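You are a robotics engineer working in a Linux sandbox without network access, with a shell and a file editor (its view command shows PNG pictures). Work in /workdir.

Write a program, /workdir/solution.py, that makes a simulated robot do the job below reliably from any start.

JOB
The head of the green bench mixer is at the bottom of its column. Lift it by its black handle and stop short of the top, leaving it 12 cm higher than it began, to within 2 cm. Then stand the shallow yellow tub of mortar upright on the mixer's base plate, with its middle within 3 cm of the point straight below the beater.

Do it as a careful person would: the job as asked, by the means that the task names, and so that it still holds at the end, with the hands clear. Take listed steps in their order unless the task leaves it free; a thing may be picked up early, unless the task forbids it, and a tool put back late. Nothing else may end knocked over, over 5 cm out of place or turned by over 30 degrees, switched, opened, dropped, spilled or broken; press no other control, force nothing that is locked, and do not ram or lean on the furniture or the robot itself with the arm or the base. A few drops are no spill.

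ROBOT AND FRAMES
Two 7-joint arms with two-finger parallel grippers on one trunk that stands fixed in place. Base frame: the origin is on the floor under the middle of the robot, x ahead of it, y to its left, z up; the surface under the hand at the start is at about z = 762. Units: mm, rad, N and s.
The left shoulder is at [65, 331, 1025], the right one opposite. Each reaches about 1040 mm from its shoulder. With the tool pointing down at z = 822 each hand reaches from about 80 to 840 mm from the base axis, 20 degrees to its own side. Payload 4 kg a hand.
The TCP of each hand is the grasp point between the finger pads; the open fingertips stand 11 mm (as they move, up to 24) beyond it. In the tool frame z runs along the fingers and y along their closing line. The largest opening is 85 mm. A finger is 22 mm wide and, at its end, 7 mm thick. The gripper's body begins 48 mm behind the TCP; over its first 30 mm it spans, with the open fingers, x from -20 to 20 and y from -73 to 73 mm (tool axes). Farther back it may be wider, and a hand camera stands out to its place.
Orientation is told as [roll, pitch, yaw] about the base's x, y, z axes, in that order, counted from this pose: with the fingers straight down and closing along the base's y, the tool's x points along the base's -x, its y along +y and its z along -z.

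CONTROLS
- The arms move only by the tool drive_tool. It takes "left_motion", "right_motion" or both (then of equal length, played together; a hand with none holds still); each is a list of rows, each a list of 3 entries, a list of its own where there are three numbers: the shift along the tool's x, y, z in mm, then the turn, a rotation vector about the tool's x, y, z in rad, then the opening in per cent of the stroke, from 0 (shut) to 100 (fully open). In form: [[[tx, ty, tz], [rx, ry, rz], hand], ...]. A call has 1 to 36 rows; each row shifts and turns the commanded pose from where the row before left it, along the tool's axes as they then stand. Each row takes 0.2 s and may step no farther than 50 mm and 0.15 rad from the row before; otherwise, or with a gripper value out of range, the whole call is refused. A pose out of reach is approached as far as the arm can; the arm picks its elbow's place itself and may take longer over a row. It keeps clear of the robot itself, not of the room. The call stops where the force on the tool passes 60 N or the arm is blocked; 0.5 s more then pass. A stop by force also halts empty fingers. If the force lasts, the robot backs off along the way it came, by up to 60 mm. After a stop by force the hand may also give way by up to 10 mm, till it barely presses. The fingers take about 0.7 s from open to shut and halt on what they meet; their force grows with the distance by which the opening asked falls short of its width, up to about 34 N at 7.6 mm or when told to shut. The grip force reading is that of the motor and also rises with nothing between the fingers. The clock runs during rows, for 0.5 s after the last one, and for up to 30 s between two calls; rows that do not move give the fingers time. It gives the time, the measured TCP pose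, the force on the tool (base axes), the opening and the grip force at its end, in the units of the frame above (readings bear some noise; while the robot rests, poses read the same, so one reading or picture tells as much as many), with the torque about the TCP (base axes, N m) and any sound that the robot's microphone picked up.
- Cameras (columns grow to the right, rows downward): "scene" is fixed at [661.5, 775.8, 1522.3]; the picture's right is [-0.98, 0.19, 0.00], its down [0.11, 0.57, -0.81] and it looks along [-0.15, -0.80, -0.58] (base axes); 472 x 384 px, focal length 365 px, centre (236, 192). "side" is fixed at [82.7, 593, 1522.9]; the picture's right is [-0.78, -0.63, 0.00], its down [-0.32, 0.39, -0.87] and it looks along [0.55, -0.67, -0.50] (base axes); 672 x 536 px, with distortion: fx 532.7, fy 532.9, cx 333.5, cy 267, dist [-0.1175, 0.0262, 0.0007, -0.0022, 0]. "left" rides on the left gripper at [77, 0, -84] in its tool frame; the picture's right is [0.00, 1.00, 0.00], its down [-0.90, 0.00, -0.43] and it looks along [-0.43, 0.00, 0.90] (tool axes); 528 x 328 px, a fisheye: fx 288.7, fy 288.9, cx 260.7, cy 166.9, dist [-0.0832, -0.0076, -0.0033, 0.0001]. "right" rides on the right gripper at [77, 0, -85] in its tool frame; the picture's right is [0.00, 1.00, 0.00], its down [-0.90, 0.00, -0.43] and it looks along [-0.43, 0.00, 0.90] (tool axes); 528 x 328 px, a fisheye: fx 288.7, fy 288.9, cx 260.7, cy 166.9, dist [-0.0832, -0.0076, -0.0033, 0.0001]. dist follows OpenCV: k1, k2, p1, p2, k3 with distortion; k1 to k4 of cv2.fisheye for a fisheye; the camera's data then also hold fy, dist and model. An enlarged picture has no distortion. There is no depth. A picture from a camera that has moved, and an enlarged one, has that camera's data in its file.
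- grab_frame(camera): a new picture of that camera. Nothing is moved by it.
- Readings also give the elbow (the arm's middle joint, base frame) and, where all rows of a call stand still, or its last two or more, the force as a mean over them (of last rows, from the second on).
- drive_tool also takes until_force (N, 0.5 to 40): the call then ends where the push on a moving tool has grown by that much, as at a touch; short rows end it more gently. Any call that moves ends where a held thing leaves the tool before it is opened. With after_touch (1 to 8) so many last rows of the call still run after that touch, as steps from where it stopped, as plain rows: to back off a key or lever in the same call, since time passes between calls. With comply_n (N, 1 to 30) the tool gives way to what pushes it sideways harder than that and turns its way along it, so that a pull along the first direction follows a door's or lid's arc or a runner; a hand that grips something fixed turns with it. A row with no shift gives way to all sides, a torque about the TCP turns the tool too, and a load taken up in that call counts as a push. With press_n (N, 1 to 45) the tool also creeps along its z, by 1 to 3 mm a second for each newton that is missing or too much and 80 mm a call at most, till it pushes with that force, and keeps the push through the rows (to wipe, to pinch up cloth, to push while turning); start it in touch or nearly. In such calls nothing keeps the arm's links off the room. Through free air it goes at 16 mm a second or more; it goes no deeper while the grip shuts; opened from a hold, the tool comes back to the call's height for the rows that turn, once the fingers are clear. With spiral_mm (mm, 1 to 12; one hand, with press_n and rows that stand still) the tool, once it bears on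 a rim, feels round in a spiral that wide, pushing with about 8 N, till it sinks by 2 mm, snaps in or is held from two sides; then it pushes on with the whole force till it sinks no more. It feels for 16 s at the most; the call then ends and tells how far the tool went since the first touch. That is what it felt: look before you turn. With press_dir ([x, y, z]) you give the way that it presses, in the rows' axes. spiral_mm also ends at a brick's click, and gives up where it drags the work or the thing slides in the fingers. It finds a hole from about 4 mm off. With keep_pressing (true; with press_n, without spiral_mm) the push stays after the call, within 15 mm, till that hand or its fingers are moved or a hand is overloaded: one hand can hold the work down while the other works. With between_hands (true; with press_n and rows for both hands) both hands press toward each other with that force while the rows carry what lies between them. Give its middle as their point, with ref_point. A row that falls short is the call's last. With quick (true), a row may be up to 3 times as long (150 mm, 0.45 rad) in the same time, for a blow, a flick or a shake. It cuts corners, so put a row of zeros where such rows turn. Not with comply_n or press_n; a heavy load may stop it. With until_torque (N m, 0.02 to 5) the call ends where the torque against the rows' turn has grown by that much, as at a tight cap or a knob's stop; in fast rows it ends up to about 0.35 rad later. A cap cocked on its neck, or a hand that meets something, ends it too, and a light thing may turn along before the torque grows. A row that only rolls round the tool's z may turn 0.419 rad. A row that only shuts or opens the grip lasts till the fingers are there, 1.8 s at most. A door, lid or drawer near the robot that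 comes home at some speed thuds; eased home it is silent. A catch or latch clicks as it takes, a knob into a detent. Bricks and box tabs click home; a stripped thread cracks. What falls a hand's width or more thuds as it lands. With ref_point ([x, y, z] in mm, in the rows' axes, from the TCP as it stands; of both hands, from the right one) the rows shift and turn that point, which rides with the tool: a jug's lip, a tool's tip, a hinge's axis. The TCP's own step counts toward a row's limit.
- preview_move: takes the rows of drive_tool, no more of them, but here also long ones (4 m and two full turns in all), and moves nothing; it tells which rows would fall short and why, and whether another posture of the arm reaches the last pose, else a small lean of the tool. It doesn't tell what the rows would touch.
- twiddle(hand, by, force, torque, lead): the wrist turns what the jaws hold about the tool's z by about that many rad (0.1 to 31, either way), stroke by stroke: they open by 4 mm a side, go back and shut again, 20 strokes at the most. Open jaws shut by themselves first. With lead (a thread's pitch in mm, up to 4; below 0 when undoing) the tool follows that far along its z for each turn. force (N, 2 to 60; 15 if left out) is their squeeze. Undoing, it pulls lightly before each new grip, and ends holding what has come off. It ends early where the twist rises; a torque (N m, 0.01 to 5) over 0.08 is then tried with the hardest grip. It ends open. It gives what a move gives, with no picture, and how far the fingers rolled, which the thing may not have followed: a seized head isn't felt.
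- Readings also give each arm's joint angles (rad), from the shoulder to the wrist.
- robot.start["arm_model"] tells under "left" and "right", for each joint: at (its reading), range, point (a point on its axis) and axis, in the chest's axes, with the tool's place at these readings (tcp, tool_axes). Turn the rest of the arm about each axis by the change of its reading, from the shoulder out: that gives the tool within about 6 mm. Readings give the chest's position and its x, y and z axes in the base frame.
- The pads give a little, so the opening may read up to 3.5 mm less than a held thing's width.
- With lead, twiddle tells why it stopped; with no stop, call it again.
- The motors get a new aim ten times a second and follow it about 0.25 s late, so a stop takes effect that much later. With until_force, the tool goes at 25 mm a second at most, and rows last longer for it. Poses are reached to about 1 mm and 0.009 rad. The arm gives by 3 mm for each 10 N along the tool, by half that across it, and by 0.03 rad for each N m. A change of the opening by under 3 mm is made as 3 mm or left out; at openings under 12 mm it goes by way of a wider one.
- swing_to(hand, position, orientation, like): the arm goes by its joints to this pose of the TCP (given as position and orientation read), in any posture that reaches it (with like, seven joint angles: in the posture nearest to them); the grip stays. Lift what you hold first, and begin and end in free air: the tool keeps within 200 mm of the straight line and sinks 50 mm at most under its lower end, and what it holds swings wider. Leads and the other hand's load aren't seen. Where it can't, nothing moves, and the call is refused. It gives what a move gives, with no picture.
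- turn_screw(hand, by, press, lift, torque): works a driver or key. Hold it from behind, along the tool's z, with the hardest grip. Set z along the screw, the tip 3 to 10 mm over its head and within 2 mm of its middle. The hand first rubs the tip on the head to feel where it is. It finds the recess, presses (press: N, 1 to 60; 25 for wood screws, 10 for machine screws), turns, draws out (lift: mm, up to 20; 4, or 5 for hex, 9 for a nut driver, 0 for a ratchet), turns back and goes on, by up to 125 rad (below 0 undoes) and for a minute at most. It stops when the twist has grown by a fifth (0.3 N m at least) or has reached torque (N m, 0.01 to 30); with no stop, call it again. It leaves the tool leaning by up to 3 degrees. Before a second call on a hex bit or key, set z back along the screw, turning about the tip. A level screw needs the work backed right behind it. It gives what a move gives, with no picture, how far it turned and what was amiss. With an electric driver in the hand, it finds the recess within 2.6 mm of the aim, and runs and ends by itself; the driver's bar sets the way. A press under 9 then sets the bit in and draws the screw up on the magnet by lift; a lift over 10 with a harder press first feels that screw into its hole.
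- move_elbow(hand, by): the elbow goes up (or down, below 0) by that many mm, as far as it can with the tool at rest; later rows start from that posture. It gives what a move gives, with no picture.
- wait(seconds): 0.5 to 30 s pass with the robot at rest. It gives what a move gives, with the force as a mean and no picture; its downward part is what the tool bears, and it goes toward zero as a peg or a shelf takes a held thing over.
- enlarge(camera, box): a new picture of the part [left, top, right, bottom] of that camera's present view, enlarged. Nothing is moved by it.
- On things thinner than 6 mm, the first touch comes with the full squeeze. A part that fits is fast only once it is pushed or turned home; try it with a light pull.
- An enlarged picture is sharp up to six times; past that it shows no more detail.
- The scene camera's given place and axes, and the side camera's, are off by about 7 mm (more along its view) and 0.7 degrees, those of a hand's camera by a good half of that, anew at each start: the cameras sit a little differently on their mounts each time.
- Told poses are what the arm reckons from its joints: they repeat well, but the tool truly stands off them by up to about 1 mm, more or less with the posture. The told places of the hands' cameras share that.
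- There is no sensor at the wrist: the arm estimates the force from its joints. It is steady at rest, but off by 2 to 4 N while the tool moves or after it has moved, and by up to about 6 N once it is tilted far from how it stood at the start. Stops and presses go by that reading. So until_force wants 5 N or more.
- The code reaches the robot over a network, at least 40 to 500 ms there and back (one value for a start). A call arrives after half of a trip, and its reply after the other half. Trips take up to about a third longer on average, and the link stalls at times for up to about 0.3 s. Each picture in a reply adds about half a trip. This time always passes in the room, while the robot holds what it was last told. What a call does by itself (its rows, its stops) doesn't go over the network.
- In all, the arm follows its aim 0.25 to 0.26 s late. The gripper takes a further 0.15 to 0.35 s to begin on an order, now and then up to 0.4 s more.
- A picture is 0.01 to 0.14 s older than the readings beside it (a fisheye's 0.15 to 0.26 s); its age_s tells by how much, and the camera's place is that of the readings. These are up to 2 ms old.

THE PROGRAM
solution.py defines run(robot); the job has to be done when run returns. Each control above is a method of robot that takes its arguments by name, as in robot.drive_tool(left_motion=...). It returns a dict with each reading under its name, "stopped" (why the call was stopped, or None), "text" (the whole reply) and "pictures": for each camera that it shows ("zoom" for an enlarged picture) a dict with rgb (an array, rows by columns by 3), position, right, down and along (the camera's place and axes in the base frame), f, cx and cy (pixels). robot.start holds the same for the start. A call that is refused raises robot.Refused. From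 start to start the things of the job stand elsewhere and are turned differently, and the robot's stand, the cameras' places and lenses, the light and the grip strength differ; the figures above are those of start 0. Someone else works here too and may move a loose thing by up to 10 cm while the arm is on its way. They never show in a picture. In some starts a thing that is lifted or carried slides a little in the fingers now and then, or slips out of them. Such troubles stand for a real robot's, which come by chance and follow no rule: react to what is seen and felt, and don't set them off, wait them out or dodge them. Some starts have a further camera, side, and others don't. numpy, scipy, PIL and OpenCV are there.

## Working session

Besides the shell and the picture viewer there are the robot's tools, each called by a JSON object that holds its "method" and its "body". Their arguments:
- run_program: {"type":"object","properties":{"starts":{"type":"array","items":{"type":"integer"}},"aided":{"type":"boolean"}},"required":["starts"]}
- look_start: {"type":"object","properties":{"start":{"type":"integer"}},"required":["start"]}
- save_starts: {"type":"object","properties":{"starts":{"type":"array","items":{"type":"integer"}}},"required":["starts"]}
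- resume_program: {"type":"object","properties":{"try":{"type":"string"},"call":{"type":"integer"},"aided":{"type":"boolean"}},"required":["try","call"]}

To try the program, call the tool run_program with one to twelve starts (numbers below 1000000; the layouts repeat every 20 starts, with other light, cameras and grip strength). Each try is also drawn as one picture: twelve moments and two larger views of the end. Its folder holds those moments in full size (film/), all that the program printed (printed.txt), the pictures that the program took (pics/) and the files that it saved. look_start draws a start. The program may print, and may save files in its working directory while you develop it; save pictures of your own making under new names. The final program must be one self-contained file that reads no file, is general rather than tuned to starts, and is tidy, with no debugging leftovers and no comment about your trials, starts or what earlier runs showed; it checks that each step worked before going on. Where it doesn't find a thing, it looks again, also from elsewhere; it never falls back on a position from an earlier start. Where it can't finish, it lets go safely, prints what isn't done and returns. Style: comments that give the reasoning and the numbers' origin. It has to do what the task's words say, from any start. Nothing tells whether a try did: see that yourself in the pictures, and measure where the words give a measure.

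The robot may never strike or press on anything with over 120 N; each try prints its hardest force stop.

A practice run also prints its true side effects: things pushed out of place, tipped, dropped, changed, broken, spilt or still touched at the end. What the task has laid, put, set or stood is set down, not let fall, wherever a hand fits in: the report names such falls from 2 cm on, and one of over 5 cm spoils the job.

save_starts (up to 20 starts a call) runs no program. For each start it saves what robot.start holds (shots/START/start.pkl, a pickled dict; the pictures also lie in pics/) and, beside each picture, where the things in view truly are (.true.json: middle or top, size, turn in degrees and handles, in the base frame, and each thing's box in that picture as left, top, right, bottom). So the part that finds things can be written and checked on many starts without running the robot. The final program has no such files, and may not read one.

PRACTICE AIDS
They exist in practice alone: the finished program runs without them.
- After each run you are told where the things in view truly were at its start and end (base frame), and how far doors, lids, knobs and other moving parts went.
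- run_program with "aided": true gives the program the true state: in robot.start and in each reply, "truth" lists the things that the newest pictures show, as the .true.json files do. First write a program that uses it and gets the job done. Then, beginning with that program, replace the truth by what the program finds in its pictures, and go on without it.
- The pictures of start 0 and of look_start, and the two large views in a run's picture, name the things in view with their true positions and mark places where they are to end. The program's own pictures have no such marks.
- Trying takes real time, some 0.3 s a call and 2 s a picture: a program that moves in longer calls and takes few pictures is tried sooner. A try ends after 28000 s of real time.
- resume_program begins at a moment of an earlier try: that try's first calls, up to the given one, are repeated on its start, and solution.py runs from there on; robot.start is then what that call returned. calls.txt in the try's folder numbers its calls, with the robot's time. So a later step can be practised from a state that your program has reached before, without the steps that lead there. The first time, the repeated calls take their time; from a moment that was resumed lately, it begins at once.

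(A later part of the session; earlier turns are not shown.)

View /workdir/tmp/s.png

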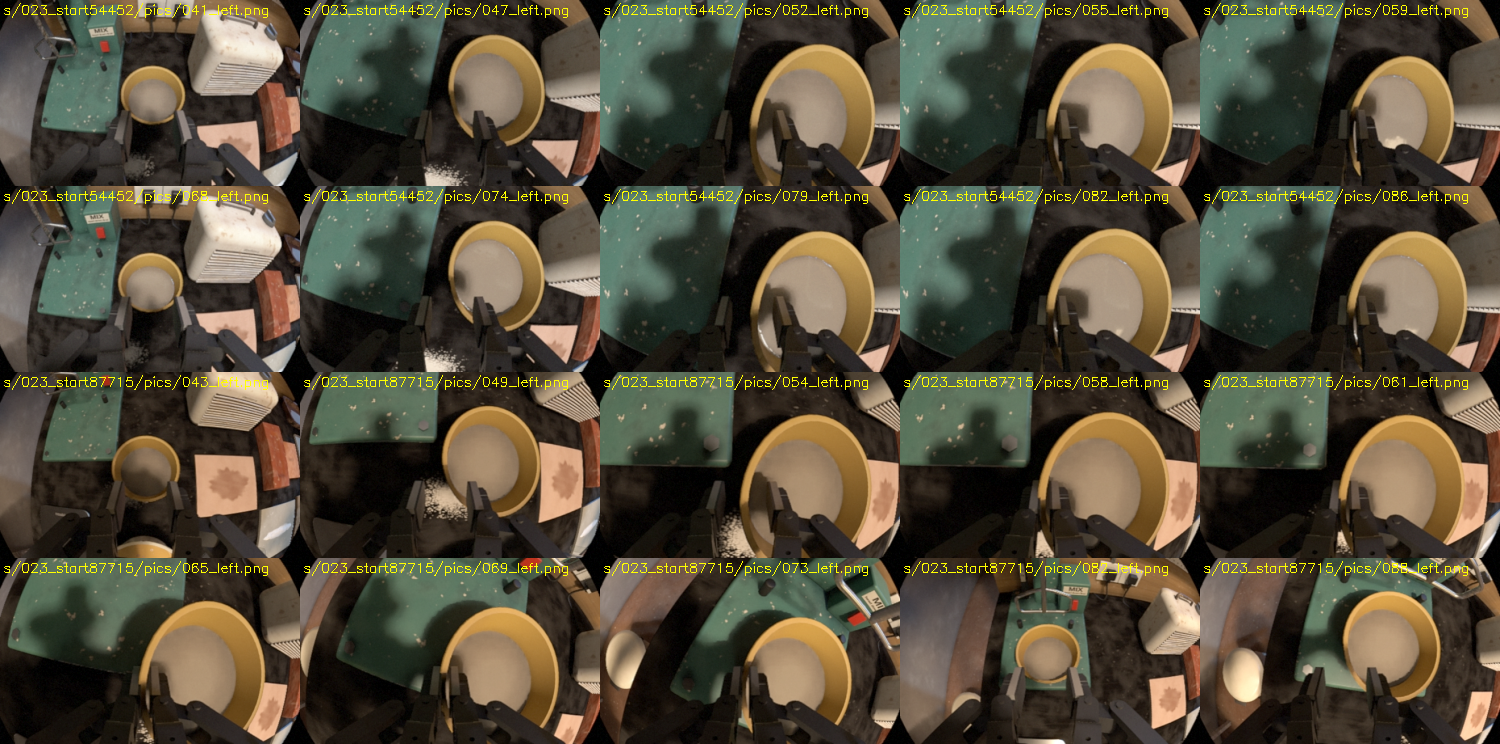

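View /workdir/runs/023_start87715/film.png

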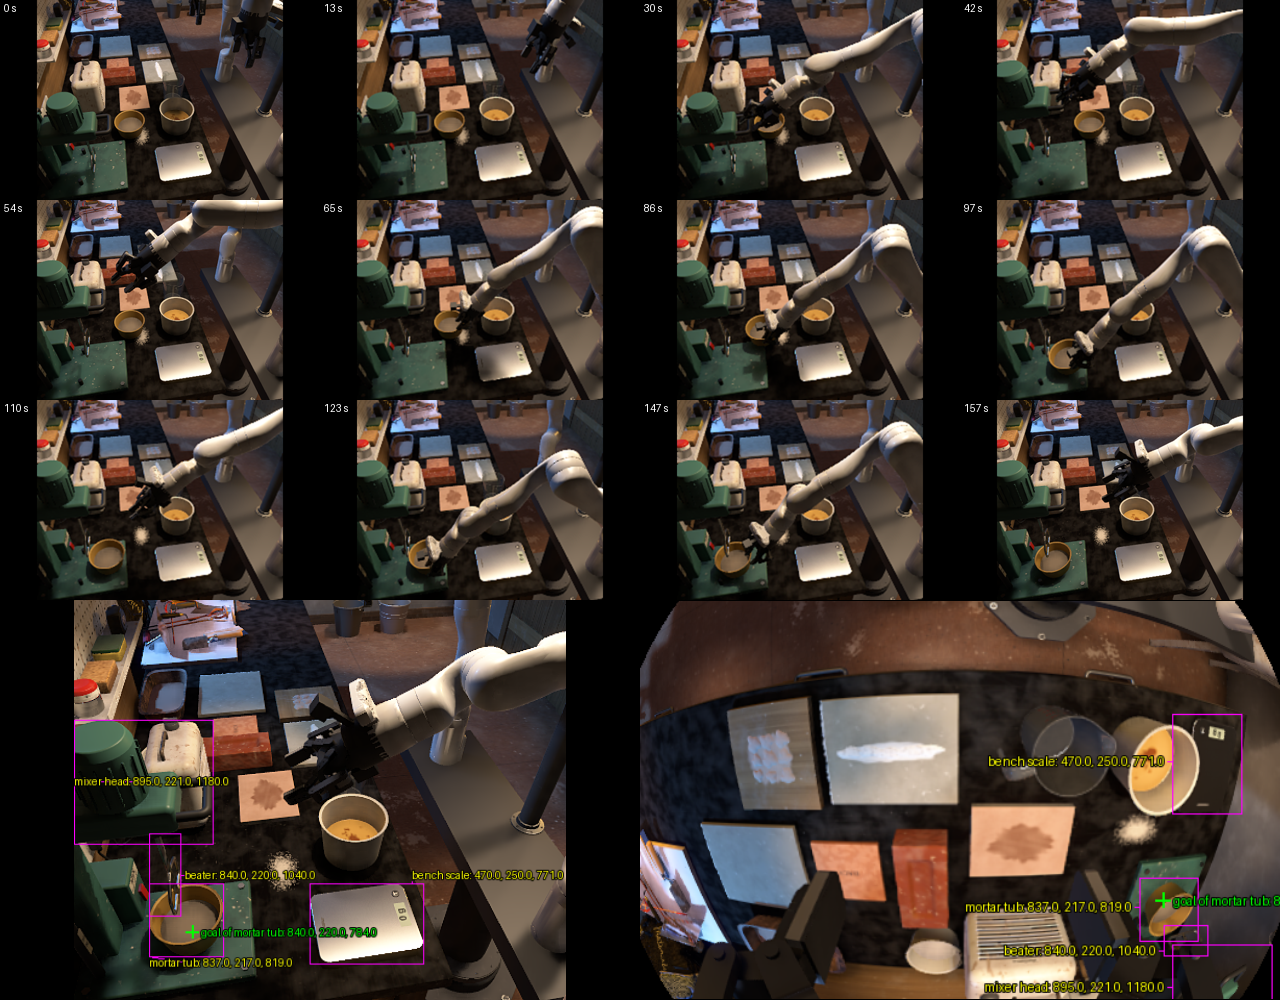

